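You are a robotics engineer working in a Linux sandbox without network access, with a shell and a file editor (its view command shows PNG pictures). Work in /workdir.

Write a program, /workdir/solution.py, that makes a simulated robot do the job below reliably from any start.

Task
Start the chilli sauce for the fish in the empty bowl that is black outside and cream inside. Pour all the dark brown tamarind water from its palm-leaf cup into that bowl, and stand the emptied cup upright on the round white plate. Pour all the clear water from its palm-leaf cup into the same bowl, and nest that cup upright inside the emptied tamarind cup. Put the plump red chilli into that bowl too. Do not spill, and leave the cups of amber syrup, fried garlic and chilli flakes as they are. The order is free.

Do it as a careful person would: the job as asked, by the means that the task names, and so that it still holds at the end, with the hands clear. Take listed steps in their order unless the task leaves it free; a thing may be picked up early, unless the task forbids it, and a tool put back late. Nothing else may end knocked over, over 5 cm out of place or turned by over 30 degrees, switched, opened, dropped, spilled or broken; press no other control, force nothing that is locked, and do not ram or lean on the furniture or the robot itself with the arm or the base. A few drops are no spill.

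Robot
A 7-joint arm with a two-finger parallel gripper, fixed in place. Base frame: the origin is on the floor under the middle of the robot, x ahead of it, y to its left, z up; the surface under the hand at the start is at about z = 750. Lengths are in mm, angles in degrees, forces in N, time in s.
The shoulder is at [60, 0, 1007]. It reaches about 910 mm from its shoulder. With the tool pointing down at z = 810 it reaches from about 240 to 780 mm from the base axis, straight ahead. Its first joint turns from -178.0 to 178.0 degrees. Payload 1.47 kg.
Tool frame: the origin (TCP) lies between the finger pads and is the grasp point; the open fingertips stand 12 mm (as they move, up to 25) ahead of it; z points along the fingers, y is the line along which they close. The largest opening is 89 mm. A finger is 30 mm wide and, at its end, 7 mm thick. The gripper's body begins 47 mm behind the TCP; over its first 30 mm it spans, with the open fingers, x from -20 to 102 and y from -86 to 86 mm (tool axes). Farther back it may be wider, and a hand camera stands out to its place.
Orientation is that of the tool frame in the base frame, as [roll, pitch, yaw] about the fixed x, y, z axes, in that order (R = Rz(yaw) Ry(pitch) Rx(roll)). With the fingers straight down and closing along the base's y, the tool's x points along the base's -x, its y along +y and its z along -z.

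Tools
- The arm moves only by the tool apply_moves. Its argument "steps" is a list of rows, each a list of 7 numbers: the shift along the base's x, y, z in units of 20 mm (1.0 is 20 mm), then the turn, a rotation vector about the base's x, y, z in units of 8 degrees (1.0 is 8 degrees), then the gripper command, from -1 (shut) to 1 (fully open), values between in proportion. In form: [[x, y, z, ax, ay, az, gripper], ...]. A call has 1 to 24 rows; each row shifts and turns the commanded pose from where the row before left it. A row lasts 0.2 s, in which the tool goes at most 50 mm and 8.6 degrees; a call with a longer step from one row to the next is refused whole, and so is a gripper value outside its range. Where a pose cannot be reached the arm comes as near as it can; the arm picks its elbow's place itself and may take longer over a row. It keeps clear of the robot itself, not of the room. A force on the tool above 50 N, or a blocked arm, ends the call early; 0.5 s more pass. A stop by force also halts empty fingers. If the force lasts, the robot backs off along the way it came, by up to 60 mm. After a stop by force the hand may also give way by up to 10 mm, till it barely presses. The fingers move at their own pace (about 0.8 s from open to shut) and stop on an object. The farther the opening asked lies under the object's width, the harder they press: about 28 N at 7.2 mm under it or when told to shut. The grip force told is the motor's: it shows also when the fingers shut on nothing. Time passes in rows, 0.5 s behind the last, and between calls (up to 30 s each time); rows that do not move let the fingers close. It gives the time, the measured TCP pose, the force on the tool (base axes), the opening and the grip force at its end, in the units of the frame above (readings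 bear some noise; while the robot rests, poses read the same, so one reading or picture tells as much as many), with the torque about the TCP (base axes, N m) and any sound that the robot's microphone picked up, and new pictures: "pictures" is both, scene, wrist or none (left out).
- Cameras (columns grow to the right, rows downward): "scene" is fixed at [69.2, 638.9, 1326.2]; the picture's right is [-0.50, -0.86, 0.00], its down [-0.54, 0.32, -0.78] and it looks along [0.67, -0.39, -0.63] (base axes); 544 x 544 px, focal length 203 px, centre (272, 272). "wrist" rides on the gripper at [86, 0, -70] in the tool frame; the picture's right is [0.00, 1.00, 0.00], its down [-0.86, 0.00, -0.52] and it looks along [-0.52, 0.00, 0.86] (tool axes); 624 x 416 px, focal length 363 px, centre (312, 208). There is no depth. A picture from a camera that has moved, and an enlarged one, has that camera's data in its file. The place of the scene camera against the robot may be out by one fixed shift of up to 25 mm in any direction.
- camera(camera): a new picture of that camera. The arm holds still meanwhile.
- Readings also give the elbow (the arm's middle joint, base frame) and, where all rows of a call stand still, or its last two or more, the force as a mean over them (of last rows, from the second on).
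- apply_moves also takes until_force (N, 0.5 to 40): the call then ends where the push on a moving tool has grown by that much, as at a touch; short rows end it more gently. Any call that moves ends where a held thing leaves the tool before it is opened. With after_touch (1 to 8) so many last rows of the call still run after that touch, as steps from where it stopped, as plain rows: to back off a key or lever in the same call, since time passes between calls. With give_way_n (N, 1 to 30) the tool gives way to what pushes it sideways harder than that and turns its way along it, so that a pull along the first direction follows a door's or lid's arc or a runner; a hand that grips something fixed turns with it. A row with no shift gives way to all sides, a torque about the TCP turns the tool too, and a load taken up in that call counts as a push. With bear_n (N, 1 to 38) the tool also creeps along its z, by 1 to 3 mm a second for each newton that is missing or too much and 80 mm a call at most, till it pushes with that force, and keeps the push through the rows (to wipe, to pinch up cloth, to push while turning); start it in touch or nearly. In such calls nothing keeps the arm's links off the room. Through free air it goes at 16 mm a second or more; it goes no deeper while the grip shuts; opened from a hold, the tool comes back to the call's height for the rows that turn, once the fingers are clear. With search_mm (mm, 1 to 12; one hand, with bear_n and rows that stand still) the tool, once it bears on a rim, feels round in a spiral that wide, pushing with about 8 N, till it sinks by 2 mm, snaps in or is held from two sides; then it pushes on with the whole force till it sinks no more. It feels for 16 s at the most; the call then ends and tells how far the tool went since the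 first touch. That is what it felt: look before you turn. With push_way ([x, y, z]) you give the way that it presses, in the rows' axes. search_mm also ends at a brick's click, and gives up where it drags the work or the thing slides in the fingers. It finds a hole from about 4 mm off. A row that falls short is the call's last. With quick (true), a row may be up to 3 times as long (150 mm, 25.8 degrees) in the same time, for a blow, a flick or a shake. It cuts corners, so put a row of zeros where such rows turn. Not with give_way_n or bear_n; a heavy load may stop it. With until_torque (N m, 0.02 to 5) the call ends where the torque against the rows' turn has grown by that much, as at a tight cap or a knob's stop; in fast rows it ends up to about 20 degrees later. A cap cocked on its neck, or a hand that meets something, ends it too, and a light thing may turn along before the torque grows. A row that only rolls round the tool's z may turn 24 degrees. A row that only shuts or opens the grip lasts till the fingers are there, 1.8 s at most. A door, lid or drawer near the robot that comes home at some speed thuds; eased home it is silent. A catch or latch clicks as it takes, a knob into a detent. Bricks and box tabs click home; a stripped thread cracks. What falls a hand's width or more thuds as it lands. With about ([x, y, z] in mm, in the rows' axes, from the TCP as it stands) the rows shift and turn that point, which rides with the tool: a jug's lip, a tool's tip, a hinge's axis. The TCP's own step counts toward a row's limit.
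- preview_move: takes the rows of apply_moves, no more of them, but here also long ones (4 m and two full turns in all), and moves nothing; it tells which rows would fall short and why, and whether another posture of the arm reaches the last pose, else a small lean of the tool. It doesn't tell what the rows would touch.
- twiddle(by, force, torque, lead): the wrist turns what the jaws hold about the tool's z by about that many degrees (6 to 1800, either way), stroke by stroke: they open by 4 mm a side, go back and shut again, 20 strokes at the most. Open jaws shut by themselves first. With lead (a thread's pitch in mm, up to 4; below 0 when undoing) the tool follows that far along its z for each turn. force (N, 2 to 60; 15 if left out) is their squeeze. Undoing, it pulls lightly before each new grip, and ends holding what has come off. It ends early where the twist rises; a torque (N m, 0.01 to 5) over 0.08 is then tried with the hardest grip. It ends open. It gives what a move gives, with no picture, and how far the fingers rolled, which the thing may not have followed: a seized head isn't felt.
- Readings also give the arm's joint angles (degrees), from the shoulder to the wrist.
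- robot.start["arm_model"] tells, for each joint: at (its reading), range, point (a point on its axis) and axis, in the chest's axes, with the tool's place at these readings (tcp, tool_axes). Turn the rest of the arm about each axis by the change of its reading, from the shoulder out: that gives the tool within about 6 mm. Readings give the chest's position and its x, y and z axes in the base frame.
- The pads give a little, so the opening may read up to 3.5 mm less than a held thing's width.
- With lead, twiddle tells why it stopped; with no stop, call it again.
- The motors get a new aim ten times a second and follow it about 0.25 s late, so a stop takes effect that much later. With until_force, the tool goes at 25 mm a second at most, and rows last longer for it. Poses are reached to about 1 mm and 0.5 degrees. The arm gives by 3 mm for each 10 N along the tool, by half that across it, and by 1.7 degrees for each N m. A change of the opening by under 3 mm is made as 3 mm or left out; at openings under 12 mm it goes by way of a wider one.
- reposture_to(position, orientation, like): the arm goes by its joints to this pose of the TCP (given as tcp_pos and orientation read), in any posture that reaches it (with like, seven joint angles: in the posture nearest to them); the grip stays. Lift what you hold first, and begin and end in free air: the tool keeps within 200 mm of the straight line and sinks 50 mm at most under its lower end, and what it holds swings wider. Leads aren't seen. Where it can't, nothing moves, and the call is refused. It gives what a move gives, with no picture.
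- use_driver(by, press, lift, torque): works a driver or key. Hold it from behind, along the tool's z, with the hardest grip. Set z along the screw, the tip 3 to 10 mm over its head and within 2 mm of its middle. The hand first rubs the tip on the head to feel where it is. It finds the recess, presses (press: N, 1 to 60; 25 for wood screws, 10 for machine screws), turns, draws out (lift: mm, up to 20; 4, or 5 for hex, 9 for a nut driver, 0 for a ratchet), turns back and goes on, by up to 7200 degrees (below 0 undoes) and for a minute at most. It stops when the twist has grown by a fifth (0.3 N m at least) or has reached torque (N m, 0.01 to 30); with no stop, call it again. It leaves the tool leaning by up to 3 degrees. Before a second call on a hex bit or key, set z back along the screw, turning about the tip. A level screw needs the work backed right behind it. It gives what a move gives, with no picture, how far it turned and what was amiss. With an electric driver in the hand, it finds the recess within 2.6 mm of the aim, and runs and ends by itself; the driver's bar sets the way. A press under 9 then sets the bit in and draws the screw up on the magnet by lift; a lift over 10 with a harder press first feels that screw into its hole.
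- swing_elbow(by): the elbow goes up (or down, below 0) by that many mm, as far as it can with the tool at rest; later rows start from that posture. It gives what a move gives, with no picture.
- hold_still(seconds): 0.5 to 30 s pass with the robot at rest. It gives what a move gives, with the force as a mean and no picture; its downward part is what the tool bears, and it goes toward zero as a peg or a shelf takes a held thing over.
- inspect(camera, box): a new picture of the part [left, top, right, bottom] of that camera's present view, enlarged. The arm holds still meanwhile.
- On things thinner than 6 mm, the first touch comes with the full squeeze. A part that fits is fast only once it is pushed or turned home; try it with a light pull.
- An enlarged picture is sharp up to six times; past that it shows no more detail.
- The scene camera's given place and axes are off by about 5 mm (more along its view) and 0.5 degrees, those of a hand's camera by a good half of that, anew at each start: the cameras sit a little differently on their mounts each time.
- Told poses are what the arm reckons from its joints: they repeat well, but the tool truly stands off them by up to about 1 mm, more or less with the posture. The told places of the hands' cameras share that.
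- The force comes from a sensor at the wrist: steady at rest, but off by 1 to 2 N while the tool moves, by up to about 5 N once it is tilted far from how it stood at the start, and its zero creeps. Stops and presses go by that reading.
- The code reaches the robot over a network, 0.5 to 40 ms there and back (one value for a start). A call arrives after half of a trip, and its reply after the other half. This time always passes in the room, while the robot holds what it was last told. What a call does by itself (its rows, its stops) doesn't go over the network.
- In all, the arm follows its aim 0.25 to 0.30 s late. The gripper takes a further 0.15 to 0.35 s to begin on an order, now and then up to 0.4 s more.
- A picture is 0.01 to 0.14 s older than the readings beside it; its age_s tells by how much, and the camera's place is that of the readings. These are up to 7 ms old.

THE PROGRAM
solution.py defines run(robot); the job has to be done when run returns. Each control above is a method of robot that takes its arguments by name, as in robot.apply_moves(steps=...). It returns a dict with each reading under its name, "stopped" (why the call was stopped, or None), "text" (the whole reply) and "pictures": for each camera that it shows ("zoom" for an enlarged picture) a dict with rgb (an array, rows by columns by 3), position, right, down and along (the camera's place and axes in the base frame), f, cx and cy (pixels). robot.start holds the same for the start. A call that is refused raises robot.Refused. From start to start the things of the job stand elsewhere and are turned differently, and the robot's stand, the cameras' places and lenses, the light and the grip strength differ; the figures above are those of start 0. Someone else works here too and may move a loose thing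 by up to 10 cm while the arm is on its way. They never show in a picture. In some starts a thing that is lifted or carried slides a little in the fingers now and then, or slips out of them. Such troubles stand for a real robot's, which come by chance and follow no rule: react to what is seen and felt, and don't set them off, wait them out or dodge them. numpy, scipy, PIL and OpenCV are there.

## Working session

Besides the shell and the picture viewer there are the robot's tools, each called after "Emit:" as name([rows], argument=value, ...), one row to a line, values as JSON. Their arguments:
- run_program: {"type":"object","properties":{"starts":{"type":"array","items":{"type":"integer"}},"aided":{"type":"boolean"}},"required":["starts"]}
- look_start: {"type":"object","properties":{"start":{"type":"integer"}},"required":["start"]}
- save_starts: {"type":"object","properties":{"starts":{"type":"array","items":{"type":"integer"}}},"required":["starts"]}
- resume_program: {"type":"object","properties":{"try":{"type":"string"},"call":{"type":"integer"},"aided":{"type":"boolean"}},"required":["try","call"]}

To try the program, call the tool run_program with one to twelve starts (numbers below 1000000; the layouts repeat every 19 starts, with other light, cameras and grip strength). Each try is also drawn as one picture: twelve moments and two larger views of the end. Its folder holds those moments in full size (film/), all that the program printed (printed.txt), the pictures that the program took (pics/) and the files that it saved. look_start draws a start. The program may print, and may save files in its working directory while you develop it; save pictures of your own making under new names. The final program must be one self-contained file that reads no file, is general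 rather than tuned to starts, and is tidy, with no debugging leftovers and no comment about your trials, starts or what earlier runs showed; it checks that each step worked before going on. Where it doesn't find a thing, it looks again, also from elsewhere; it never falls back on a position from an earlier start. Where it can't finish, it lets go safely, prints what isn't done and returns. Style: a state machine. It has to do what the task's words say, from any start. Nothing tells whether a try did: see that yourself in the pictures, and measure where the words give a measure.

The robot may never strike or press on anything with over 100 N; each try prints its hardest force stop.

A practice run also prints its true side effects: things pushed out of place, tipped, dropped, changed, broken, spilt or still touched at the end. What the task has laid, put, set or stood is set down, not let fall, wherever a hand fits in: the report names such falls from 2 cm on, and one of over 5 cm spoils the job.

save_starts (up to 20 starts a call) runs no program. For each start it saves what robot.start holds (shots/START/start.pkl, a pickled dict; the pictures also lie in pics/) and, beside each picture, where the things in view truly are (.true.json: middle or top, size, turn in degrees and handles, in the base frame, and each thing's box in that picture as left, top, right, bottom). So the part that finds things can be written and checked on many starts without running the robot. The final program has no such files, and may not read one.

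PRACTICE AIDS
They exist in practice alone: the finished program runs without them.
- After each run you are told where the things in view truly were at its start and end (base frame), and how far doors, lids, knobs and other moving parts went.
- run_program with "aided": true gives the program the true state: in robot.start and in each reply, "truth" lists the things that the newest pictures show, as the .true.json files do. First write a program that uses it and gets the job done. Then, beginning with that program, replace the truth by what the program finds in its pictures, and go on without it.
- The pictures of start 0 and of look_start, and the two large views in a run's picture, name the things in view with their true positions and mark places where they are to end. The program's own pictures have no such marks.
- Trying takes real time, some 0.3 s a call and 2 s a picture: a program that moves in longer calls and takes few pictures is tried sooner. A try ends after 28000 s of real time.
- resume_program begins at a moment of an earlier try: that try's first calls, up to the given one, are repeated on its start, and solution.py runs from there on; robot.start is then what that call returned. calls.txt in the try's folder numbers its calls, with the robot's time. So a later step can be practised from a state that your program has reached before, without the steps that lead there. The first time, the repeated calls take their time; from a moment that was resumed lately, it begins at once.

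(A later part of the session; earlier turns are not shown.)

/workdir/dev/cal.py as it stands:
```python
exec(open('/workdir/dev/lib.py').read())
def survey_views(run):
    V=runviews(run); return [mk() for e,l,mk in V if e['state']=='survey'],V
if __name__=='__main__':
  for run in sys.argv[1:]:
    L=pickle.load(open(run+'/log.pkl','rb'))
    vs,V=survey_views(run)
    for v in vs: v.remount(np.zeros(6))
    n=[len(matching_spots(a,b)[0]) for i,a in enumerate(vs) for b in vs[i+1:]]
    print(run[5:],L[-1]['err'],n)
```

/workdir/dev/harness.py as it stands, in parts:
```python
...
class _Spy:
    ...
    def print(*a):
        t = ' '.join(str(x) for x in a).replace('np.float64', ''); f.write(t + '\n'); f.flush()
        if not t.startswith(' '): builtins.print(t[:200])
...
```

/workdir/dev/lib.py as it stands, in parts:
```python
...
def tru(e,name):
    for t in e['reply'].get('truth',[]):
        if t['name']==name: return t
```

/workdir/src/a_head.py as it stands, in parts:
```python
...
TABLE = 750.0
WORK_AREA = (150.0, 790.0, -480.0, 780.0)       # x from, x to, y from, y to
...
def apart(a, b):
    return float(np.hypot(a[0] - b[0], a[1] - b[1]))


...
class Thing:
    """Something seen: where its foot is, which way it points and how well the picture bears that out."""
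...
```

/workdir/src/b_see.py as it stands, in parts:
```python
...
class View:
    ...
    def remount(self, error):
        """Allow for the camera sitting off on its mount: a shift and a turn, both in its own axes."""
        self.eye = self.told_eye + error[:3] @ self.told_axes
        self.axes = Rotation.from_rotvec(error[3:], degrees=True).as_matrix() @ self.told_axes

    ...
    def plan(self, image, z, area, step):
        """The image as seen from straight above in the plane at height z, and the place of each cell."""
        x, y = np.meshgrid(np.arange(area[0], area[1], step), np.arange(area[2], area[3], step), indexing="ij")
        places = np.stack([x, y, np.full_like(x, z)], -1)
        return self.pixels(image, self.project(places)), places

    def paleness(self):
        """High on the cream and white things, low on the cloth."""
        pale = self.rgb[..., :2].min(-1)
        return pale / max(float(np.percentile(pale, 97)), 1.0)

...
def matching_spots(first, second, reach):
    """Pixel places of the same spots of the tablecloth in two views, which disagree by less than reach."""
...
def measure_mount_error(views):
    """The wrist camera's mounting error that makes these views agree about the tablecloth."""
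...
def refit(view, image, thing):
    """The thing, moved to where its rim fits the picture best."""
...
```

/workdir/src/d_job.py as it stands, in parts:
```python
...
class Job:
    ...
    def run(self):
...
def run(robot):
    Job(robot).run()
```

```bash
cd /workdir && sed -n 183,375p src/b_see.py && cat src/c_arm.py
```

```text
        fitted = least_squares(misses, fitted, loss="cauchy", f_scale=max(span / 4, 0.6), max_nfev=12).x
    on_edge = np.exp(-0.5 * (misses(fitted)[:edge.sum()] / (0.6 * spans[-1])) ** 2)
    return fitted, float(on_edge.sum() / visible.sum()), float(visible.mean())


def refit(view, image, thing):
    """The thing, moved to where its rim fits the picture best."""
    shape, foot = SHAPES[thing.kind], thing.at[2]
    spans = (9.0, 5.0, 3.5) if shape.round else (7.0, 4.0, 2.5, 2.0)
    (x, y, yaw), support, seen = fit_outline(
        view, image, lambda p: shape.rim @ turn(p[2]).T + (p[0], p[1], foot), (*thing.at[:2], thing.yaw), spans)
    return Thing(thing.kind, np.array([x, y, foot]), wrap(yaw), support, seen)


def fit_vessel(view, image, kind, foot, guess):
    """The vessel of this kind that fits best near the guess (x, y, yaw), whichever way it points."""
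    fits = []
    for turns in [(0,)] if SHAPES[kind].round else [(0, 180), (25, 205, -25, 155)]:
        fits += [refit(view, image, Thing(kind, np.array([*guess[:2], foot]), guess[2] + more)) for more in turns]
        fit = max(fits, key=lambda thing: thing.support)
        if not 0.3 < fit.support < 0.85:
            break
    return fit


def cup_contents(view, cup):
    """What a cup holds, from the colour in its middle as a share of its wall's colour; None if hidden."""
    rim = SHAPES[cup.kind].rim
    wall = view.colours(cup.points(rim * (0.88, 0.88, 0.9)))
    middle = view.colours(cup.points(np.vstack([rim * (s, s, 0) + UP * 16 for s in (0.1, 0.2, 0.3, 0.38)])))
    if len(wall) < 10 or len(middle) < 150:
        return None
    cream = np.percentile(wall, 70, axis=0)
    red, green, blue = np.median(middle, 0) / cream
    grain = np.median(np.abs(middle[4:, 1] - middle[:-4, 1])) / cream[1]
    if cream[:2].min() < 0.4 * np.percentile(view.rgb[::4, ::4, 1], 97):
        return None
    if grain > 0.035:
        return "garlic"
    if red < 0.55 and green < 0.85 * red + 0.07:
        return "tamarind"
    if blue < 0.85 * red:
        return "syrup"
    return "water" if blue > 1.02 * red and green < 0.9 else "nothing"


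def find_cups(view, area):
    """The cups that stand on the table in this area, each named after what it holds."""
    image = view.paleness()
    cups = []
    for guess in likely_places(view, image, SHAPES["tamarind"], TABLE, area, 8):
        cup = fit_vessel(view, image, "tamarind", TABLE, guess)
        contents = cup_contents(view, cup)
        if contents in SHAPES:
            cup = fit_vessel(view, image, contents, TABLE, (*cup.at[:2], cup.yaw))
            if cup.support > 0.7 and cup.seen > 0.55 and cup_contents(view, cup) == contents:
                cups.append(cup)
    return cups


def find_dishes(view, kind, area):
    """Bowls or plates in this area: a round rim of the right size with a pale, even lining."""
    image = view.paleness()
    shape = SHAPES[kind]
    dishes = []
    for guess in likely_places(view, image, shape, TABLE, area, 3):
        dish = fit_vessel(view, image, kind, TABLE, guess)
        lining = view.pixels(image, view.project(dish.points(shape.rim * (0.9, 0.9, 1.0))))
        lining = lining[np.isfinite(lining)]
        if dish.support > 0.87 and dish.seen > 0.35 and len(lining) and np.percentile(lining, 20) > 0.5:
            dishes.append(dish)
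    return dishes


def find_emptied_cups(view, kind, foot, area):
    """Cups of this kind with nothing dark in them that stand at this height, on the cloth or on the plate."""
    image = view.contrast(foot)
    cups = [fit_vessel(view, image, kind, foot, guess)
            for guess in likely_places(view, image, SHAPES[kind], foot, area, 4)]
    return [cup for cup in cups
            if cup.support > 0.7 and cup.seen > 0.55 and cup_contents(view, cup) in ("nothing", "water")]


def holds_liquid(view, rim, pose):
    """Whether the lower wall of a held cup, on the side that faces the camera, is tinted or darkened."""
    far = rim[rim[:, 0] > 10]
    lower, upper = (view.colours(pose.points(far * scale)) for scale in ((0.56, 0.6, 0.3), (0.85, 0.85, 0.8)))
    if not (len(lower) and len(upper)):
        return False
    red, green, blue = np.median(lower, 0) / np.median(upper, 0)
    return bool(blue > 1.06 * red or green < 0.47)


def gap_share(view, cup):
    """How much of a cup's rim has the dark gap inside it that a nested cup leaves."""
    rim = SHAPES[cup.kind].rim
    rings = np.stack([cup.points(rim * (s, s, 1.0)) for s in np.linspace(0.78, 1.0, 16)])
    shade = view.pixels(view.paleness(), view.project(rings))
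    return float(np.mean(shade.min(0) < 0.7 * np.nanpercentile(shade, 80, axis=0)))


def likeness(before, after, points, grain):
    """How well the markings within these points match in a later picture from the same hand, from 0 to 1.

    A grain of 1 notices a shift by a millimetre; coarser ones overlook more.
    """
    play = 6 * (grain - 1)
    inner = np.s_[play:before.hidden.shape[0] - play, play:before.hidden.shape[1] - play]
    mask = cv2.erode(before.silhouette(points) & (1 - before.hidden), disc(10 * grain)).astype(np.float32)
    shades = [np.log(view.rgb[..., 1] + 10) for view in (before, after)]
    then, now = (cv2.GaussianBlur(shade, (0, 0), grain) - cv2.GaussianBlur(shade, (0, 0), 3 * grain)
                 for shade in shades)
    return float(cv2.matchTemplate(now, then[inner], cv2.TM_CCORR_NORMED, mask=mask[inner]).max())


def is_bare(view, place, reach):
    """Whether only tablecloth shows round this place."""
    plan, places = view.plan(view.paleness(), TABLE + 10, around(place, reach), 2.5)
    near = np.linalg.norm(places[..., :2] - place[:2], axis=-1) < reach
    solid = cv2.morphologyEx(np.nan_to_num(plan, nan=1.0), cv2.MORPH_OPEN, disc(7))
    return bool(solid[near].max() < 0.55)


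def blobs(view, mask, z):
    """Each patch of a mask as points on the level z, with its area in square mm."""
    labels, _ = ndimage.label(mask & (view.hidden == 0))
    for index, box in enumerate(ndimage.find_objects(labels), 1):
        rows, columns = np.nonzero(labels[box] == index)
        if len(rows) > 25:
            points = view.on_level(np.c_[columns + box[1].start, rows + box[0].start], z)
            depth = view.depth(points)
            yield points, float(np.sum(depth ** 3) / view.f ** 2 / abs(view.eye[2] - z))


def inside(area, place):
    return area[0] <= place[0] <= area[1] and area[2] <= place[1] <= area[3]


def red_mask(view):
    red = (view.redness() > 0.85) & (view.rgb[..., 2] > 0.75 * view.rgb[..., 1])
    return ndimage.binary_fill_holes(cv2.morphologyEx(red.astype(np.uint8), cv2.MORPH_CLOSE, disc(5)))


def find_chillies(view, area, foot=TABLE):
    """Plump red chillies in this area, each by the middle of its body and the way it runs there."""
    chillies = []
    for points, size in blobs(view, red_mask(view), foot + 9.0):
        middle = points.mean(0)
        flat = points[:, :2] - middle[:2]
        way = np.linalg.eigh(flat.T @ flat)[1][:, 1]
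        along = flat @ way
        waist = np.abs(along) < 13
        if not (inside(area, middle) and 55 < np.ptp(along) < 100 and 650 < size < 1700 and waist.any()):
            continue
        across = flat @ (-way[1], way[0])
        slope, offset = np.polyfit(along[waist], across[waist], 1)
        if 12 < size / np.ptp(along) < 22 and np.ptp(across[waist]) < 30:
            yaw = np.degrees(np.arctan2(way[1], way[0]) + np.arctan(slope))
            chillies.append(Thing("chilli", middle + (-way[1] * offset, way[0] * offset, -9.0), yaw, seen=size / 1200))
    return chillies


def find_bottles(view):
    """The tall sauce bottle, by the purple band of its label (its purple cap shows farther from the camera)."""
    white = np.percentile(view.rgb.reshape(-1, 3), 97, axis=0)
    red, green, blue = np.moveaxis((view.rgb + 10) / white, -1, 0)
    purple = ((blue > 1.15 * green) & (blue > 1.1 * red) & (red > 0.93 * green)).astype(np.uint8)
    bottles = []
    for points, size in blobs(view, cv2.morphologyEx(purple, cv2.MORPH_CLOSE, disc(9)) > 0, TABLE + 70):
        label = points.mean(0)
        if size > 150 and inside(WORK_AREA, label):
            behind = (label - view.eye) * (1, 1, 0)
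            bottles.append(Thing("bottle", label + 25 * behind / np.linalg.norm(behind) - 70 * UP, seen=size / 1000))
    return sorted(bottles, key=lambda bottle: apart(bottle.at, view.eye))[:1]


def chilli_shows_in(view, bowl):
    patches = blobs(view, red_mask(view), TABLE + 20)
    return sum(size for points, size in patches if apart(points.mean(0), bowl.at) < 50) > 250


def fits_better(view, first, second):
    """Whether the first of two guesses at a held cup's points covers more palm leaf than the second."""
    masks = [view.silhouette(points) > 0 for points in (first, second)]
    leaf = cv2.morphologyEx(view.yellowness() * view.paleness(), cv2.MORPH_OPEN, disc(7))
    return bool(leaf[masks[0] & ~masks[1]].mean() > leaf[masks[1] & ~masks[0]].mean())


def best(things):
    return max(things, key=lambda thing: thing.support * (1 + thing.seen), default=None)


# ---------------------------------------------------------------- moving

class Setback(Exception):
    """A step did not work out; the state machine decides how to go on."""


class Dropped(Setback):
    """The held thing has left the fingers."""


@dataclass(frozen=True, eq=False)
class Pose:
    """Place and attitude of the hand or of what it holds. A positive pitch dips the end at the heading."""
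    at: np.ndarray
    yaw: float
    pitch: float = 0.0
    roll: float = 0.0

    @property
    def axes(self):
        return turn(self.yaw, self.pitch, self.roll)

    def points(self, local):
        return local @ self.axes.T + self.at

    def shifted(self, by):
        return replace(self, at=self.at + by)

    def at_height(self, z):
        return replace(self, at=np.array([self.at[0], self.at[1], z]))


@dataclass(frozen=True, eq=False)
class Hold:
    """Where the tool is in the frame of the held thing."""
    shift: np.ndarray
    axes: np.ndarray

    def tool(self, pose):
        return pose.at + pose.axes @ self.shift, pose.axes @ self.axes


BARE = Hold(np.zeros(3), DOWN)


def finger_points(opening, side):
    """Corners of one finger and its linkage in the tool frame."""
    tip = tip_length(opening)
    return np.array([(x, side * (opening / 2 + y), z) for x in (-16, 16)
                     for y, z in ((-1, tip), (8, tip), (-1, -47), (25, tip - 38), (42, -47))])


def hand_points(opening):
    """Points on the outside of the fingers, the gripper's body, the camera and the wrist."""
    body = [(x, y, z) for x, y in ((-22, 0), (-22, 45), (-22, -45), (60, 0), (104, 18), (104, -18)) for z in (-47, -95)]
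    wrist = [(48 * c, 48 * s, z) for c, s, _ in map(heading, range(0, 360, 60)) for z in (-130, -200, -280)]
    return np.vstack([finger_points(opening, 1), finger_points(opening, -1), body, wrist])


class Kinematics:
    """The arm's joints, to tell beforehand which poses it reaches with its elbow up."""
    EASY = np.array([(-120, 120), (-48, 100), (-1, 1), (38, 174), (-120, 120), (-20, 150), (-169, 169)])

    def __init__(self, start):
        model = start["arm_model"]
        chest, origin = np.array(start["chest axes"]), np.array(start["chest position"])
        self.angles = np.array(model["at"])
        self.points = np.array(model["point"]) @ chest + origin
        self.axes = np.array(model["axis"]) @ chest
        self.axes /= np.linalg.norm(self.axes, axis=1, keepdims=True)
        self.tcp = np.array(model["tcp"]) @ chest + origin
        self.tool_axes = (np.array(model["tool_axes"]) @ chest).T
        self.shoulder = self.points[0]

    def bearing(self, place):
        return float(np.degrees(np.arctan2(place[1] - self.shoulder[1], place[0] - self.shoulder[0])))

    def forward(self, angles):
        spin, shift, points, axes = np.eye(3), np.zeros(3), [], []
        turns = Rotation.from_rotvec(self.axes * (angles - self.angles)[:, None], degrees=True).as_matrix()
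        for point, axis, joint in zip(self.points, self.axes, turns):
            points.append(spin @ point + shift)
            axes.append(spin @ axis)
            shift = shift + spin @ (point - joint @ point)
            spin = spin @ joint
        return spin @ self.tcp + shift, spin @ self.tool_axes, np.array(points), np.array(axes)

    def posture(self, tcp, tool_axes):
        """Joint angles for this tool pose, or None if it is not within easy reach."""
        bearing = self.bearing(tcp)
        facing = np.degrees(np.arctan2(-tool_axes[0, 1], tool_axes[1, 1]))
        angles = np.array([bearing, 10, 0, 100, 0, 70, wrap(bearing + 180 - facing)], float)
        for _ in range(30):
            place, attitude, points, axes = self.forward(angles)
            miss = np.r_[(tcp - place) / 300, Rotation.from_matrix(tool_axes @ attitude.T).as_rotvec()]
            if np.abs(miss).max() < 5e-4:
                easy = np.all((angles >= self.EASY[:, 0]) & (angles <= self.EASY[:, 1]))
                return angles if easy else None
            jacobian = np.vstack([np.cross(axes, place - points).T / 300, axes.T])
            jacobian[:, 2] = 0
            change = jacobian.T @ np.linalg.solve(jacobian @ jacobian.T + 1e-4 * np.eye(6), miss)
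            angles += np.degrees(change * min(1.0, 0.4 / np.abs(change).max()))
        return None


class Arm:
    """Smooth, checked moves of the hand or of what it holds, and pictures from the wrist."""

    def __init__(self, robot):
        self.robot = robot
        self.reading = robot.start
        self.joints = Kinematics(robot.start)
        self.command = float(np.clip(2 * self.opening / OPEN - 1, -1, 1))
        self.hold = BARE
        self.mount_error = np.zeros(6)

    @property
    def opening(self):
        return self.reading["width"]

    @property
    def holding(self):
        return self.hold is not BARE

    @property
    def tool(self):
        attitude = Rotation.from_euler("xyz", self.reading["orientation"], degrees=True)
        return np.array(self.reading["tcp_pos"], float), attitude.as_matrix()

    @property
    def pose(self):
        tcp, tool_axes = self.tool
        axes = tool_axes @ self.hold.axes.T
        yaw, roll, pitch = Rotation.from_matrix(axes).as_euler("ZXY", degrees=True)
        return Pose(tcp - axes @ self.hold.shift, yaw, pitch, roll)

    def outward(self, place, twist=0.0):
        """The yaw that has the camera facing away from the robot, plus a twist of the last joint."""
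        return self.joints.bearing(place) + 180.0 + twist

    def twist(self, pose):
        return wrap(pose.yaw - self.outward(pose.at))

    def reaches(self, pose):
        return self.joints.posture(*self.hold.tool(pose)) is not None

    def hand(self, pose, opening=None):
        tcp, tool_axes = self.hold.tool(pose)
        return hand_points(opening or self.opening) @ tool_axes.T + tcp

    def between(self, start, goal, share, tuck=0.0):
        """A pose on the way: straight, but round the robot's column and never through the last joint's end."""
        at = start.at + (goal.at - start.at) * share
        radius = apart(at, self.joints.shoulder)
        least = min(apart(start.at, self.joints.shoulder), apart(goal.at, self.joints.shoulder), 300.0)
        wanted = max(radius - tuck * np.sin(np.pi * share), least)
        at = at + heading(self.joints.bearing(at)) * (wanted - radius)
        twist, pitch, roll = (a + (b - a) * share for a, b in (
            (self.twist(start), self.twist(goal)), (start.pitch, goal.pitch), (start.roll, goal.roll)))
        return Pose(at, self.outward(at, twist), pitch, roll)

    def move(self, goal, speed=200.0, spin=38.0, tuck=0.0):
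        """Go to the goal, easing in and out; speed and spin are the top rates, per second."""
        start = self.pose
        self.follow(lambda share: self.between(start, goal, share, tuck), speed, spin)

    def follow(self, path, speed, spin):
        tools = [self.hold.tool(path(share)) for share in np.linspace(0, 1, 21)]
        steps = np.array([self._step(a, b) for a, b in zip(tools, tools[1:])])
        seconds = 20 * max(np.linalg.norm(steps[:, :3], axis=1).max() / speed,
                           np.linalg.norm(steps[:, 3:], axis=1).max() / spin)
        parts = int(np.ceil(seconds / 4.0 + 1e-6))
        rates = np.ones(int(np.ceil(seconds / parts / 0.2)) + 3)
        ramp = np.minimum(np.arange(len(rates)), np.arange(len(rates))[::-1])
        rates = np.minimum((ramp + 1) / 4.0, rates)
        for part in range(parts):
            self._run([path((part + share) / parts) for share in np.cumsum(rates) / rates.sum()])
            if self.reading["stopped"]:
                raise Setback(f"the move was stopped ({self.reading['stopped']})")
        if np.linalg.norm(self.tool[0] - tools[-1][0]) > 8:
            raise Setback("the arm fell short of its goal")

    def lower(self, goal, force=3.5, step=3.0):
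        """Go slowly to the goal; tells whether a touch ended the move."""
        start = self.pose
        count = int(np.clip(np.linalg.norm(goal.at - start.at) / step, 2, 24))
        return self.feel([self.between(start, goal, share) for share in np.arange(1, count + 1) / count], force)

    def feel(self, poses, force):
        """Go slowly through these poses; tells whether a touch with this force ended the move."""
        self._run(poses, until_force=force)
        return bool(self.reading["stopped"])

    def reposture(self, pose):
        """Go by the joints to the elbow-up posture for this pose."""
        tcp, tool_axes = self.hold.tool(pose)
        angles = self.joints.posture(tcp, tool_axes)
        if angles is None:
            raise Setback("the pose is out of reach")
        orientation = Rotation.from_matrix(tool_axes).as_euler("xyz", degrees=True)
        self._call("reposture_to", position=tcp.tolist(), orientation=orientation.tolist(), like=angles.tolist())

    def grip(self, opening):
        self.command = float(np.clip(2 * opening / OPEN - 1, -1, 1))
        self._call("apply_moves", steps=[[0, 0, 0, 0, 0, 0, self.command]])

    def close_on(self, width, gently):
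        """Close on a thing of about this width, if gently then step by step; tells whether it is held."""
        for opening in np.arange(width + 7, width - 12, -3.0) if gently else (width + 6, width - 14):
            self.grip(opening)
            if self.reading["grasp_force"] >= 5.0:
                return abs(self.opening - width) < 6
        return False

    def take_up(self, pose):
        """From now on, move the thing in the fingers, which has this pose."""
        tcp, tool_axes = self.tool
        self.hold = Hold(pose.axes.T @ (tcp - pose.at), pose.axes.T @ tool_axes)

    def let_go(self, opening):
        """Ease the grip first, so that the thing settles between the fingers, then open."""
        self.hold = BARE
        self.grip(self.opening + 3.5)
        self.grip(opening)

    def wait(self, seconds):
        self._call("hold_still", seconds=seconds)

    def look(self):
        self._call("camera", camera="wrist")
        return self.view()

    def view(self):
        view = View(self.reading["pictures"]["wrist"], self.mount_error)
        tcp, tool_axes = self.tool
        for side in (1, -1):
            view.hide(finger_points(self.opening, side) @ tool_axes.T + tcp)
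        return view

    @staticmethod
    def _step(a, b):
        return np.r_[b[0] - a[0], Rotation.from_matrix(b[1] @ a[1].T).as_rotvec(degrees=True)]

    def _run(self, poses, **options):
        tools = [self.tool] + [self.hold.tool(pose) for pose in poses]
        rows = [(self._step(a, b) / (20, 20, 20, 8, 8, 8)).tolist() + [self.command] for a, b in zip(tools, tools[1:])]
        self._call("apply_moves", steps=rows, **options)

    def _call(self, name, **arguments):
        try:
            reply = getattr(self.robot, name)(**arguments)
        except self.robot.Refused as refusal:
            raise Setback(f"{name} was refused ({refusal})") from None
        self.reading = {**self.reading, **reply}
        if self.holding and self.reading["grasp_force"] < 2.0:
            self._regain_grip()

    def _regain_grip(self):
        """Tighten a grip that has gone slack; if the fingers meet nothing, the thing is gone."""
        hold, stopped, self.hold = self.hold, self.reading["stopped"], BARE
        for _ in range(2):
            self.grip(max(self.opening - 3.5, 4.0))
            if self.reading["grasp_force"] >= 2.0:
                self.hold, self.reading["stopped"] = hold, stopped
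                return
        raise Dropped("the thing slipped out of the fingers")
```

```bash
cd /workdir && cat src/d_job.py
```

```text
# ---------------------------------------------------------------- the job

CUPS = ("tamarind", "water")
CLEAR = 842.0                                   # whatever travels keeps its underside above this
SURVEY = [np.array([490.0, y, TABLE]) for y in (150.0, 470.0, -170.0)]
POURS = ((80.0, 1.5), (90.0, 4.0))              # tilt and seconds; the second only if something is left
GOALS = {
    "chilli placed": "the chilli is not in the bowl",
    "tamarind empty": "the tamarind water is not all in the bowl",
    "tamarind placed": "the tamarind cup does not stand on the plate",
    "water empty": "the clear water is not all in the bowl",
    "water placed": "the water cup is not nested in the tamarind cup",
    "water upright": "the water cup was not seen to come to rest upright",
}
MOST_PICKS = 8                                  # of any one thing


class Job:
    """The state machine. Each state is a method that checks its own work and returns the next state."""

    def __init__(self, robot):
        self.arm = Arm(robot)
        self.things = {}                        # the latest sight of each thing
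        self.done = set()
        self.tries = Counter()
        self.item = None                        # what is being handled
        self.flip = 0.0                         # 180 when the held cup's high end is at the heading
        self.grip_width = OPEN                  # the opening when the held cup was gripped
        self.roll = 0.0                         # how far it has rolled since
        self.gripped = None                     # a picture of it just after that, and its rim's points then
        self.view = None                        # the latest picture

    def run(self):
        state = self.survey
        while state is not None:
            try:
                state = state()
            except (Setback, ValueError, cv2.error) as setback:     # the last two: a picture that fits nothing
                print(f"{state.__name__}: {setback}")
                state = self.recover(state, setback)
        for goal, lack in GOALS.items():
            if goal not in self.done:
                print(f"Not done: {lack}.")

    def recover(self, failed, setback):
        """Back off into free air and choose the state to go on with."""
        arm = self.arm
        self.tries[failed.__name__, self.item] += 1
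        again = self.tries[failed.__name__, self.item] < 3
        if isinstance(setback, Dropped):
            self.things[self.item] = Thing(self.item, arm.pose.at_height(TABLE).at)
        try:
            self.back_off()
        except Setback as trouble:
            print(f"back_off: {trouble}")
        if failed == self.retire:
            return self.retire if again else None
        if failed == self.survey:
            return self.survey if again else self.retire
        if not arm.holding:
            return self.check if failed != self.check or again else self.retire
        if again and failed != self.pick:
            return failed
        return self.park if failed != self.park else self.retire

    # ------------------------------------------------------------ states

    def survey(self):
        """Photograph the table from above, calibrate the camera on the cloth and note where things are."""
        arm = self.arm
        views = [arm.look()]
        arm.grip(OPEN)
        for place in SURVEY:
            pose = self.viewpoint(place, 520.0, 180.0, CAMERA_LEAN, CAMERA_LEAN)
            if place is SURVEY[0]:
                arm.reposture(pose)
            else:
                arm.move(pose)
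            views.append(arm.look())
        arm.mount_error = measure_mount_error(views)
        seen = [thing for view in views[1:] for thing in (
            find_cups(view, WORK_AREA) + find_dishes(view, "bowl", WORK_AREA) + find_dishes(view, "plate", WORK_AREA)
            + find_chillies(view, WORK_AREA) + find_bottles(view))]
        for kind in {thing.kind for thing in seen}:
            self.things[kind] = best([thing for thing in seen if thing.kind == kind])
        return self.choose

    def choose(self):
        """Take up the next part of the job that is still open."""
        self.item = self.next_item()
        self.tries[self.item] += 1
        return self.pick if self.item else self.check

    def pick(self):
        """Find the item, grip it from above and lift it."""
        arm, kind = self.arm, self.item
        opening = 52.0 if kind == "chilli" else OPEN
        arm.grip(opening)
        thing, grasp, height = self.search(kind, 230.0), None, 55.0
        for _ in range(8):
            grasp = self.plan_grasp(thing, opening, near=grasp)
            self.travel(grasp.shifted(UP * height))
            nearer = self.spot(kind, self.look(), thing.at) if height > 40 else self.sight_again(thing, 4.0)
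            if nearer and height < 40:
                break
            height = 36.0 if nearer and apart(nearer.at, thing.at) < 8 else 55.0
            thing = nearer or self.search(kind, 260.0)
        else:
            raise Setback(f"the {kind} does not stay in one place")
        if arm.lower(grasp, step=4.0) and arm.pose.at[2] > grasp.at[2] + 4:
            raise Setback("the fingers met something on the way down")
        if not arm.close_on(GRIP_WIDTH[kind], gently=kind == "chilli"):
            raise Setback(f"the fingers did not close on the {kind}")
        self.flip = 0.0 if abs(wrap(thing.yaw - grasp.yaw)) < 90 else 180.0
        self.grip_width, self.roll = arm.opening, 0.0
        across = heading(grasp.yaw + 90)
        arm.take_up(Pose(thing.at + across * ((arm.pose.at - thing.at) @ across), grasp.yaw))
        self.gripped = self.portrait()
        del self.things[kind]
        arm.move(arm.pose.at_height(CLEAR), speed=70.0)
        if kind == "chilli":
            return self.lay_chilli
        if f"{kind} poured" not in self.done:
            return self.pour
        return self.stand if kind == "tamarind" else self.nest

    def lay_chilli(self):
        """Lower the chilli into the bowl until it touches, and let go."""
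        arm = self.arm

        def stages(bowl):
            over = self.first_reachable(Pose(bowl.at + UP * (CLEAR - TABLE), arm.outward(bowl.at, twist), pitch)
                                        for pitch in (0, -6, -12) for twist in (0, 30, -30))
            return over.shifted(UP * 15), over.shifted(UP * -12)

        self.approach("bowl", stages)
        arm.lower(arm.pose.at_height(TABLE + 8), force=2.5)
        arm.let_go(40.0)
        arm.move(arm.pose.at_height(CLEAR + 40))
        self.inspect_bowl()
        return self.choose

    def pour(self):
        """Tip the cup over its end, with the lip above the middle of the bowl, until it is empty."""
        arm, kind = self.arm, self.item

        def stages(bowl):
            level = self.plan_pour(bowl)(0.0)
            return level.shifted(heading(level.yaw) * 30 + UP * 15), level

        tipped = self.plan_pour(self.approach("bowl", stages))
        for tilt, seconds in POURS:
            arm.follow(lambda share: tipped(tilt * share), speed=60.0, spin=11.0)
            arm.wait(seconds)
            arm.follow(lambda share: tipped(tilt * (1 - share)), speed=120.0, spin=25.0)
            self.level_cup()
            if not holds_liquid(arm.look(), self.held_rim, arm.pose):
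                self.done.add(f"{kind} empty")
                break
        self.done.add(f"{kind} poured")
        return self.stand if kind == "tamarind" else self.park

    def stand(self):
        """Stand the emptied tamarind cup in the middle of the plate."""
        arm = self.arm

        def stages(plate):
            seat = self.first_reachable(Pose(plate.at, arm.outward(plate.at, twist))
                                        for twist in (90, -90, 60, -60, 30, -30, 0))
            return seat.at_height(PLATE_FLOOR + 60), seat.at_height(PLATE_FLOOR + 25)

        self.approach("plate", stages)
        self.touch_down(PLATE_FLOOR)
        self.release(PLATE_FLOOR)
        self.inspect_plate()
        return self.choose

    def park(self):
        """Set the held thing down on bare cloth near the plate, to be picked up afresh."""
        arm = self.arm
        places = [np.array([x, y, TABLE]) for x in range(330, 581, 25) for y in range(-200, 451, 25)]
        goal = self.things["plate"].at if "plate" in self.things else arm.pose.at

        def merit(place):
            gaps = [apart(place, thing.at) - OBSTACLES[kind][0]
                    for kind, thing in self.things.items() if kind in OBSTACLES]
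            return min(gaps + [85.0]) - 0.1 * apart(place, goal)

        for _ in range(4):
            place = max(places, key=merit)
            self.look_from(place, 300.0)
            view = self.look()
            free = [spot for spot in places if apart(spot, place) < 80 and is_bare(view, spot, 65.0)]
            if free:
                place = max(free, key=merit)
                self.travel(self.first_reachable(Pose(place + UP * 25, arm.outward(place, twist))
                                                 for twist in (0, 45, -45, 90, -90)))
                self.level_cup()
                self.touch_down(TABLE)
                self.release(TABLE)
                return self.choose
            places = [spot for spot in places if apart(spot, place) > 80]
        raise Setback("there is no free place on the table")

    def nest(self):
        """Seat the emptied water cup in the tamarind cup, pointing the same way.

        A cup that is let go above its seat may jump or jam, so one that has slid or does not seat is gripped anew.
        """
        def stages(lower):
            seat = self.first_reachable(Pose(lower.at, lower.yaw + self.flip + more) for more in (0, 180))
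            return seat.at_height(NEST_FLOOR + 75), seat.at_height(NEST_FLOOR + 45)

        if "tamarind placed" not in self.done:
            return self.park
        may_regrip = self.tries["water"] < MOST_PICKS
        self.approach("tamarind", stages)
        if may_regrip and not self.looks_as_in(self.gripped, grain=1):
            return self.park
        self.centre_lower_cup()
        if may_regrip and not self.looks_as_in(self.gripped, grain=1):
            return self.park
        if self.touch_down(NEST_FLOOR) > 1.5 and may_regrip:
            return self.park
        self.note("water upright", self.release(NEST_FLOOR))
        self.inspect_plate()
        return self.choose

    def check(self):
        """Look at the bowl and the plate; whatever is not as it should be is taken up again."""
        self.inspect_bowl()
        self.inspect_plate()
        return self.choose if self.next_item() else self.retire

    def retire(self):
        """Let go of anything still held, as low as it goes, and take the hand up out of the way."""
        arm = self.arm
        if arm.holding:
            arm.lower(arm.pose.at_height(TABLE - 5))
            arm.let_go(arm.opening + 20)
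        self.back_off()
        self.look_from(SURVEY[0], 450.0)
        return None

    # ------------------------------------------------------------ handling

    def next_item(self):
        for item in ("chilli",) + CUPS:
            waiting = item == "water" and "water poured" in self.done and "tamarind placed" not in self.done
            if f"{item} placed" not in self.done and not waiting and self.tries[item] < MOST_PICKS:
                return item
        return None

    def approach(self, kind, stages):
        """Carry the load through stages(vessel), making sure at each that the vessel stays put; returns it."""
        vessel = self.things.get(kind) or self.search(kind, 250.0)
        for _ in range(4):
            sight = vessel
            for stage, slack in enumerate((8.0, 4.0) if SHAPES[kind].round else (4.0, 4.0)):
                self.level_cup()
                self.travel(stages(vessel)[stage])
                sight = self.sight_again(sight, slack)
                if sight is None:
                    break
            else:
                self.level_cup()
                return vessel
            vessel = self.search(kind, 250.0)
        raise Setback(f"the {kind} does not stay in one place")

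    def level_cup(self):
        """Allow for a held cup having rolled between the fingers, which narrows their opening."""
        arm = self.arm
        if self.item not in CUPS:
            return
        size = float(np.degrees(np.arccos(min(arm.opening / self.grip_width, 1.0))))
        if abs(size - abs(self.roll)) < 10:
            return
        pose = arm.pose
        guesses = []
        for roll in (size, -size):
            rolled = replace(pose, roll=pose.roll + roll - self.roll)
            guesses.append(rolled.shifted(pose.points(UP * 30) - rolled.points(UP * 30)))
        first = fits_better(arm.look(), *map(self.held_points, guesses))
        self.roll = size if first else -size
        arm.take_up(guesses[0 if first else 1])
        arm.move(pose, speed=60.0, spin=20.0)

    def centre_lower_cup(self):
        """Sway the held cup just above its seat, less each time, which nudges the lower cup into line."""
        arm = self.arm
        over = arm.pose.at_height(NEST_FLOOR + 3.8)
        ways = np.array([(1, 0, 0), (-1, 0, 0), (0, 0, 0), (0, 0.8, 0), (0, -0.8, 0), (0, 0, 0)])
        if not arm.lower(over.shifted(UP * 5)):
            arm.feel([over] + [replace(over, at=over.points(size * way)) for size in (5, 3.5, 2) for way in ways], 4.0)

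    def touch_down(self, floor):
        """Lower the held thing until it touches; tells how far above this floor that was."""
        self.arm.lower(self.arm.pose.at_height(floor - 5), force=2.5)
        height = self.arm.pose.at[2] - floor
        if height > 18:
            raise Setback("something is in the way of the load")
        return height

    def release(self, floor):
        """Let go of the thing that stands on this floor and lift the hand off; tells whether it kept still."""
        arm = self.arm
        self.things[self.item] = Thing(self.item, arm.pose.at_height(floor).at, arm.pose.yaw + self.flip)
        standing = self.portrait()
        arm.let_go(arm.opening + 20)
        kept_still = self.looks_as_in(standing, grain=3)
        arm.move(arm.pose.shifted(UP * 60), speed=120.0)
        arm.grip(OPEN)
        return kept_still

    def back_off(self):
        """Go straight up out of whatever is near, and hold the hand or its load level."""
        arm = self.arm
        if not arm.holding and arm.reading["grasp_force"] > 1.0:
            arm.let_go(min(arm.opening + 20, OPEN))
        pose = arm.pose
        arm.move(pose.shifted(UP * max(10.0, CLEAR - self.underside(pose))), speed=80.0)
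        if arm.holding:
            arm.move(Pose(arm.pose.at, pose.yaw), speed=80.0, spin=20.0)

    # ------------------------------------------------------------ looking

    def look(self):
        """A picture with the held thing masked out."""
        self.view = self.arm.look()
        if self.arm.holding:
            self.view.hide(self.held_points(self.arm.pose), margin=6)
        return self.view

    @property
    def held_rim(self):
        if self.item == "chilli":
            return np.array([(x, y, 9.0) for x in (-55, 55) for y in (-22, 22)])
        return SHAPES[self.item].rim @ turn(self.flip).T

    def held_points(self, pose):
        return pose.points(np.vstack([self.held_rim, self.held_rim * (0.45, 0.55, 0.0)]))

    def portrait(self):
        """A picture of the held thing, and points round its inside."""
        return self.arm.look(), self.arm.pose.points(self.held_rim * (0.95, 0.9, 1.0))

    def looks_as_in(self, portrait, grain):
        """Whether the thing between the fingers still looks as in this portrait."""
        before, points = portrait
        return likeness(before, self.arm.look(), points, grain) > 0.33

    def spot(self, kind, view, near):
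        """The thing of this kind in this view, near a place or anywhere; None if it does not show."""
        area = WORK_AREA if near is None else around(near, 130.0)
        if kind == "chilli":
            found = find_chillies(view, area)
        elif kind not in CUPS:
            found = find_dishes(view, kind, area)
        elif f"{kind} poured" not in self.done:
            found = [cup for cup in find_cups(view, area) if cup.kind == kind]
        else:
            found = find_emptied_cups(view, kind, PLATE_FLOOR, area) + find_emptied_cups(view, kind, TABLE, area)
            found = [cup for cup in found if (cup.at[2] > TABLE) == self.is_at("plate", cup.at, 80.0)
                     and not (kind == "water" and self.is_at("tamarind", cup.at, 30.0))]
        if found:
            self.things[kind] = best(found)
        return best(found)

    def is_at(self, kind, place, reach):
        return kind in self.things and apart(place, self.things[kind].at) < reach

    def sight_again(self, thing, slack):
        """The thing as a new picture shows it, if it is still within slack of its place."""
        view = self.look()
        if thing.kind == "chilli":
            again = best(find_chillies(view, around(thing.at, 30.0)))
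        else:
            again = refit(view, view.contrast(thing.at[2]), thing)
        there = again and again.support > 0.65 and again.seen > 0.12 and apart(again.at, thing.at) < slack
        return again if there else None

    def search(self, kind, distance):
        """Look closely at a thing; if it is not there, look from higher up and then over the whole table."""
        for _ in range(3):
            if kind in self.things:
                place = self.things[kind].at
                self.look_from(place + UP * 30, distance)
                thing = self.spot(kind, self.look(), place)
                if thing and apart(thing.at, place) < 45:
                    return thing
                if thing:
                    continue
            last = [self.things.pop(kind).at] if kind in self.things else []
            for place in last + SURVEY:
                self.look_from(place, 400.0)
                if self.spot(kind, self.look(), None):
                    break
            else:
                break
        raise Setback(f"the {kind} cannot be found")

    def inspect_bowl(self):
        bowl = self.search("bowl", 240.0)
        self.note("chilli placed", chilli_shows_in(self.view, bowl))

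    def inspect_plate(self):
        plate = self.search("plate", 270.0)
        cup = best(find_emptied_cups(self.view, "tamarind", PLATE_FLOOR, around(plate.at, 50.0)))
        self.note("tamarind placed", cup is not None)
        self.note("water placed", cup is not None and gap_share(self.view, cup) > 0.2)
        if cup:
            self.things["tamarind"] = cup

    def note(self, goal, holds):
        (self.done.add if holds else self.done.discard)(goal)

    # ------------------------------------------------------------ planning

    def clearance(self, pose, opening=None, but=()):
        """The least gap between the hand in this pose and the things on the table."""
        points = self.arm.hand(pose, opening)
        gaps = [np.inf]
        for kind, thing in self.things.items():
            if kind in OBSTACLES and kind not in but:
                radius, top = OBSTACLES[kind]
                aside = np.linalg.norm(points[:, :2] - thing.at[:2], axis=1) - radius
                gaps.append(np.maximum(aside, points[:, 2] - top - (thing.at[2] - TABLE)).min())
        return float(min(gaps))

    def first_reachable(self, poses, gap=12.0):
        for pose in poses:
            if self.arm.reaches(pose) and self.clearance(pose, but=("plate", "bowl") + CUPS) > gap:
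                return pose
        raise Setback("the place is out of reach")

    def viewpoint(self, place, distance, yaw, pitch, off_axis):
        """The pose that has the place in view, off_axis degrees from the fingers' direction."""
        pose = Pose(np.zeros(3), yaw, pitch)
        tcp, tool_axes = self.arm.hold.tool(pose)
        ray = turn(0.0, -off_axis) @ UP
        return replace(pose, at=place - tool_axes @ (CAMERA + distance * ray) - tcp)

    def look_from(self, place, distance):
        """Bring the camera about this far from the place; a held cup stays level."""
        arm = self.arm
        lean = float(np.interp(apart(place, arm.joints.shoulder), [330, 520], [0, 25]))
        pitches = [0.0] if arm.holding and self.item in CUPS else [lean, lean + 12, lean - 12]
        now = float(np.clip(arm.twist(arm.pose), -90, 90)) if arm.holding else 0.0
        off_axis = 15.0 if arm.holding else 25.0
        poses = (self.viewpoint(place, distance + further, arm.outward(place, twist), pitch, off_axis)
                 for further in (0, 50, -50, -100) for pitch in pitches for twist in (now, 0, 45, -45, 90, -90))
        self.travel(self.first_reachable((pose for pose in poses if self.underside(pose) > CLEAR - 12), gap=35.0))

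    def underside(self, pose):
        points = self.arm.hand(pose)
        if self.arm.holding:
            points = np.vstack([points, self.held_points(pose)])
        return float(points[:, 2].min())

    def travel(self, goal):
        """Go to the goal above everything low and round the bottle."""
        arm = self.arm
        speed = 110.0 if arm.holding else 220.0

        def raised(pose):
            return pose.shifted(UP * max(0.0, CLEAR - 12 - self.underside(pose)))

        short = 35.0 if self.underside(goal) > CLEAR - 20 else 15.0
        if apart(arm.pose.at, goal.at) < short and abs(wrap(arm.pose.yaw - goal.yaw)) < 15:
            arm.move(goal, speed)
            return
        if raised(arm.pose).at[2] > arm.pose.at[2] + 3:
            arm.move(raised(arm.pose), speed)
        start, end = arm.pose, raised(goal)

        def room(tuck):
            return min(self.clearance(arm.between(start, end, share, tuck), but=set(OBSTACLES) - {"bottle"})
                       for share in np.linspace(0.1, 0.9, 9))

        arm.move(end, speed, tuck=max((0.0, 60.0, 130.0), key=lambda tuck: min(room(tuck), 40.0)))
        if end.at[2] > goal.at[2] + 0.5:
            arm.move(goal, speed)

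    def plan_grasp(self, thing, opening, near=None):
        """The grip across the thing that leans least, keeps clear of its neighbours and can be lifted."""
        arm = self.arm
        to_nest = thing.kind == "water" and "water poured" in self.done
        at = thing.at + UP * (NEST_GRIP_HEIGHT if to_nest else GRIP_HEIGHT[thing.kind])
        leans = sorted(((pitch, roll) for pitch in range(-12, 13, 3) for roll in range(-6, 7, 3)),
                       key=lambda lean: abs(lean[0]) + 3 * abs(lean[1]))
        options = []
        for yaw in (thing.yaw, thing.yaw + 180.0):
            if near is not None and abs(wrap(yaw - near.yaw)) > 90:
                continue
            for pitch, roll in leans:
                pose = Pose(at, yaw, pitch, roll)
                if abs(arm.twist(pose)) < 160 and arm.reaches(pose) and arm.reaches(pose.shifted(UP * (CLEAR - TABLE))):
                    room = self.clearance(pose, opening, but=(thing.kind,))
                    cost = abs(pitch) + 3 * abs(roll) + abs(arm.twist(pose)) / 20 + 3 * max(0.0, 12 - room)
                    options.append((cost, pose))
                    break
        if not options:
            raise Setback(f"the {thing.kind} is out of reach")
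        return min(options, key=lambda option: option[0])[1]

    def plan_pour(self, bowl):
        """The held cup's pose for each tilt, facing a way in which the arm can tip it fully."""
        arm = self.arm
        lip = max(self.held_rim, key=lambda point: point[0])

        def facing(yaw):
            def tipped(tilt):
                height = np.interp(tilt, [0, 35, 80], [CLEAR - 8 + lip[2], 835, 828])
                ahead = heading(yaw) * np.interp(tilt, [0, 20], [22, 0])
                return Pose(bowl.at + ahead + UP * (height - TABLE) - turn(yaw, tilt) @ lip, yaw, tilt)
            return tipped

        side = 1.0 if arm.twist(arm.pose) > -20 else -1.0
        for twist in (90, 105, 75, 120, 60, -90, -105, -75, -120, -60):
            tipped = facing(arm.outward(bowl.at, side * twist))
            poses = [tipped(tilt) for tilt in (0, 30, 60, 90)]
            if all(arm.reaches(pose) and self.clearance(pose, but=("bowl",)) > 15 for pose in poses):
                return tipped
        raise Setback("the arm cannot tip the cup over the bowl")


def run(robot):
    Job(robot).run()
```

```bash
cd /workdir && cat > dev/cal2.py <<'EOF'
__name__='x'; exec(open('/workdir/dev/cal.py').read())
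import zlib
def job(run):
    rng=np.random.default_rng(zlib.crc32(run.encode())); out=[]
    for k in range(3):
        vs,V=survey_views(run); add=np.r_[rng.normal(0,3,3),rng.normal(0,0.3,3)]*(k>0)
        for v in vs:
            v.remount(add); v.told_eye,v.told_axes=v.eye,v.axes; v.remount(np.zeros(6))
        t=time.process_time(); err=measure_mount_error(vs); t=time.process_time()-t
        d=[]
        for v,(e,l,mk) in zip(vs,V):
            for nm,kk in (('side plate','plate'),('cereal bowl','bowl')):
                T=tru(e,nm)
                if not T: continue
                c=np.array([*T['centre'][:2],TABLE]); f=refit(v,v.paleness(),Thing(kk,c))
                if f.seen>0.8: d.append(apart(f.at,c))
        n=[len(matching_spots(a,b,8.0)[0]) for i,a in enumerate(vs) for b in vs[i+1:]]
        out.append((max(d,default=-1),t,sum(n),*err))
    return np.array(out)
for r in sys.argv[1:]:
    x=job(r); print(r[5:],'d',x[:,0],'t',x[:,1].mean().round(1),'n',x[:,2],x[0,3:],flush=True)
EOF
ls runs | tail -30; timeout 550 python3 dev/cal2.py runs/036_*
```

```text
025_start204
025_start205
025_start206
025_start207
025_start208
025_start209
025_start210
025_start211
026_start200
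027_start9
028_start200
029_start9
030_start15
031_start15
032_start15
033_start204
034_start204
035_start210
036_start200
036_start212
036_start213
036_start214
036_start215
036_start216
036_start217
036_start218
036_start219
036_start220
036_start221
036_start222
036_start200 d [1.91 1.89 1.91] t 1.2 n [419. 419. 419.] [-2.88 -0.55 -2.99  0.36  0.03 -0.04]
036_start212 d [3.17 3.18 3.18] t 1.1 n [389. 389. 389.] [ 3.8   1.66 -2.79 -0.29  0.31 -0.1 ]
036_start213 d [1.62 1.63 1.61] t 1.1 n [297. 297. 297.] [-1.22  2.13  0.28  0.28 -0.27  0.13]
036_start214 d [8.08 7.92 3.52] t 1.1 n [150. 149. 248.] [-1.75 -4.15  6.17 -0.26  0.29  0.12]
036_start215 d [1.11 1.11 1.1 ] t 1.2 n [454. 454. 454.] [ 1.1  -0.58 -6.6   0.06  0.16  0.07]
036_start216 d [1.51 1.5  1.46] t 1.2 n [309. 309. 309.] [ 3.67 -1.22 -1.38 -0.21 -0.11 -0.07]
036_start217 d [-1. -1. -1.] t 1.1 n [142. 345. 345.] [ 1.55 -4.55 28.12  0.36 -0.01  0.07]
036_start218 d [1.26 1.24 9.54] t 1.2 n [370. 370. 184.] [ 0.71  1.34 -0.2   0.15  0.26  0.04]
036_start219 d [2.75 2.74 2.75] t 1.2 n [383. 383. 383.] [ 1.43  0.8  -6.76 -0.09  0.31  0.05]
036_start220 d [2.39 2.42 2.4 ] t 1.2 n [397. 397. 397.] [ 0.01  1.72 -2.09  0.1  -0.08 -0.11]
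036_start221 d [1.85 1.89 1.87] t 1.1 n [270. 270. 270.] [-3.24  2.02 -4.02  0.09 -0.01 -0.25]
036_start222 d [2.43 2.43 2.43] t 1.1 n [332. 332. 332.] [ 6.41 -4.14  2.5  -0.36  0.01 -0.47]
```

```bash
cd /workdir && cat > dev/cal3.py <<'EOF'
__name__='x'; exec(open('/workdir/dev/cal.py').read())
ims=[]
for run in sys.argv[1:]:
    vs,V=survey_views(run)
    for v in vs: v.remount(np.zeros(6))
    ims.append(np.vstack([np.nan_to_num(v.plan(v.rgb,TABLE,WORK_AREA,2.0)[0]) for v in vs[:3]]))
cv2.imwrite('/tmp/a.png',np.hstack(ims)[:,:,::-1].clip(0,255).astype(np.uint8)); print('ok')
EOF
python3 dev/cal3.py runs/036_start214 runs/036_start217
```

```text
ok
```

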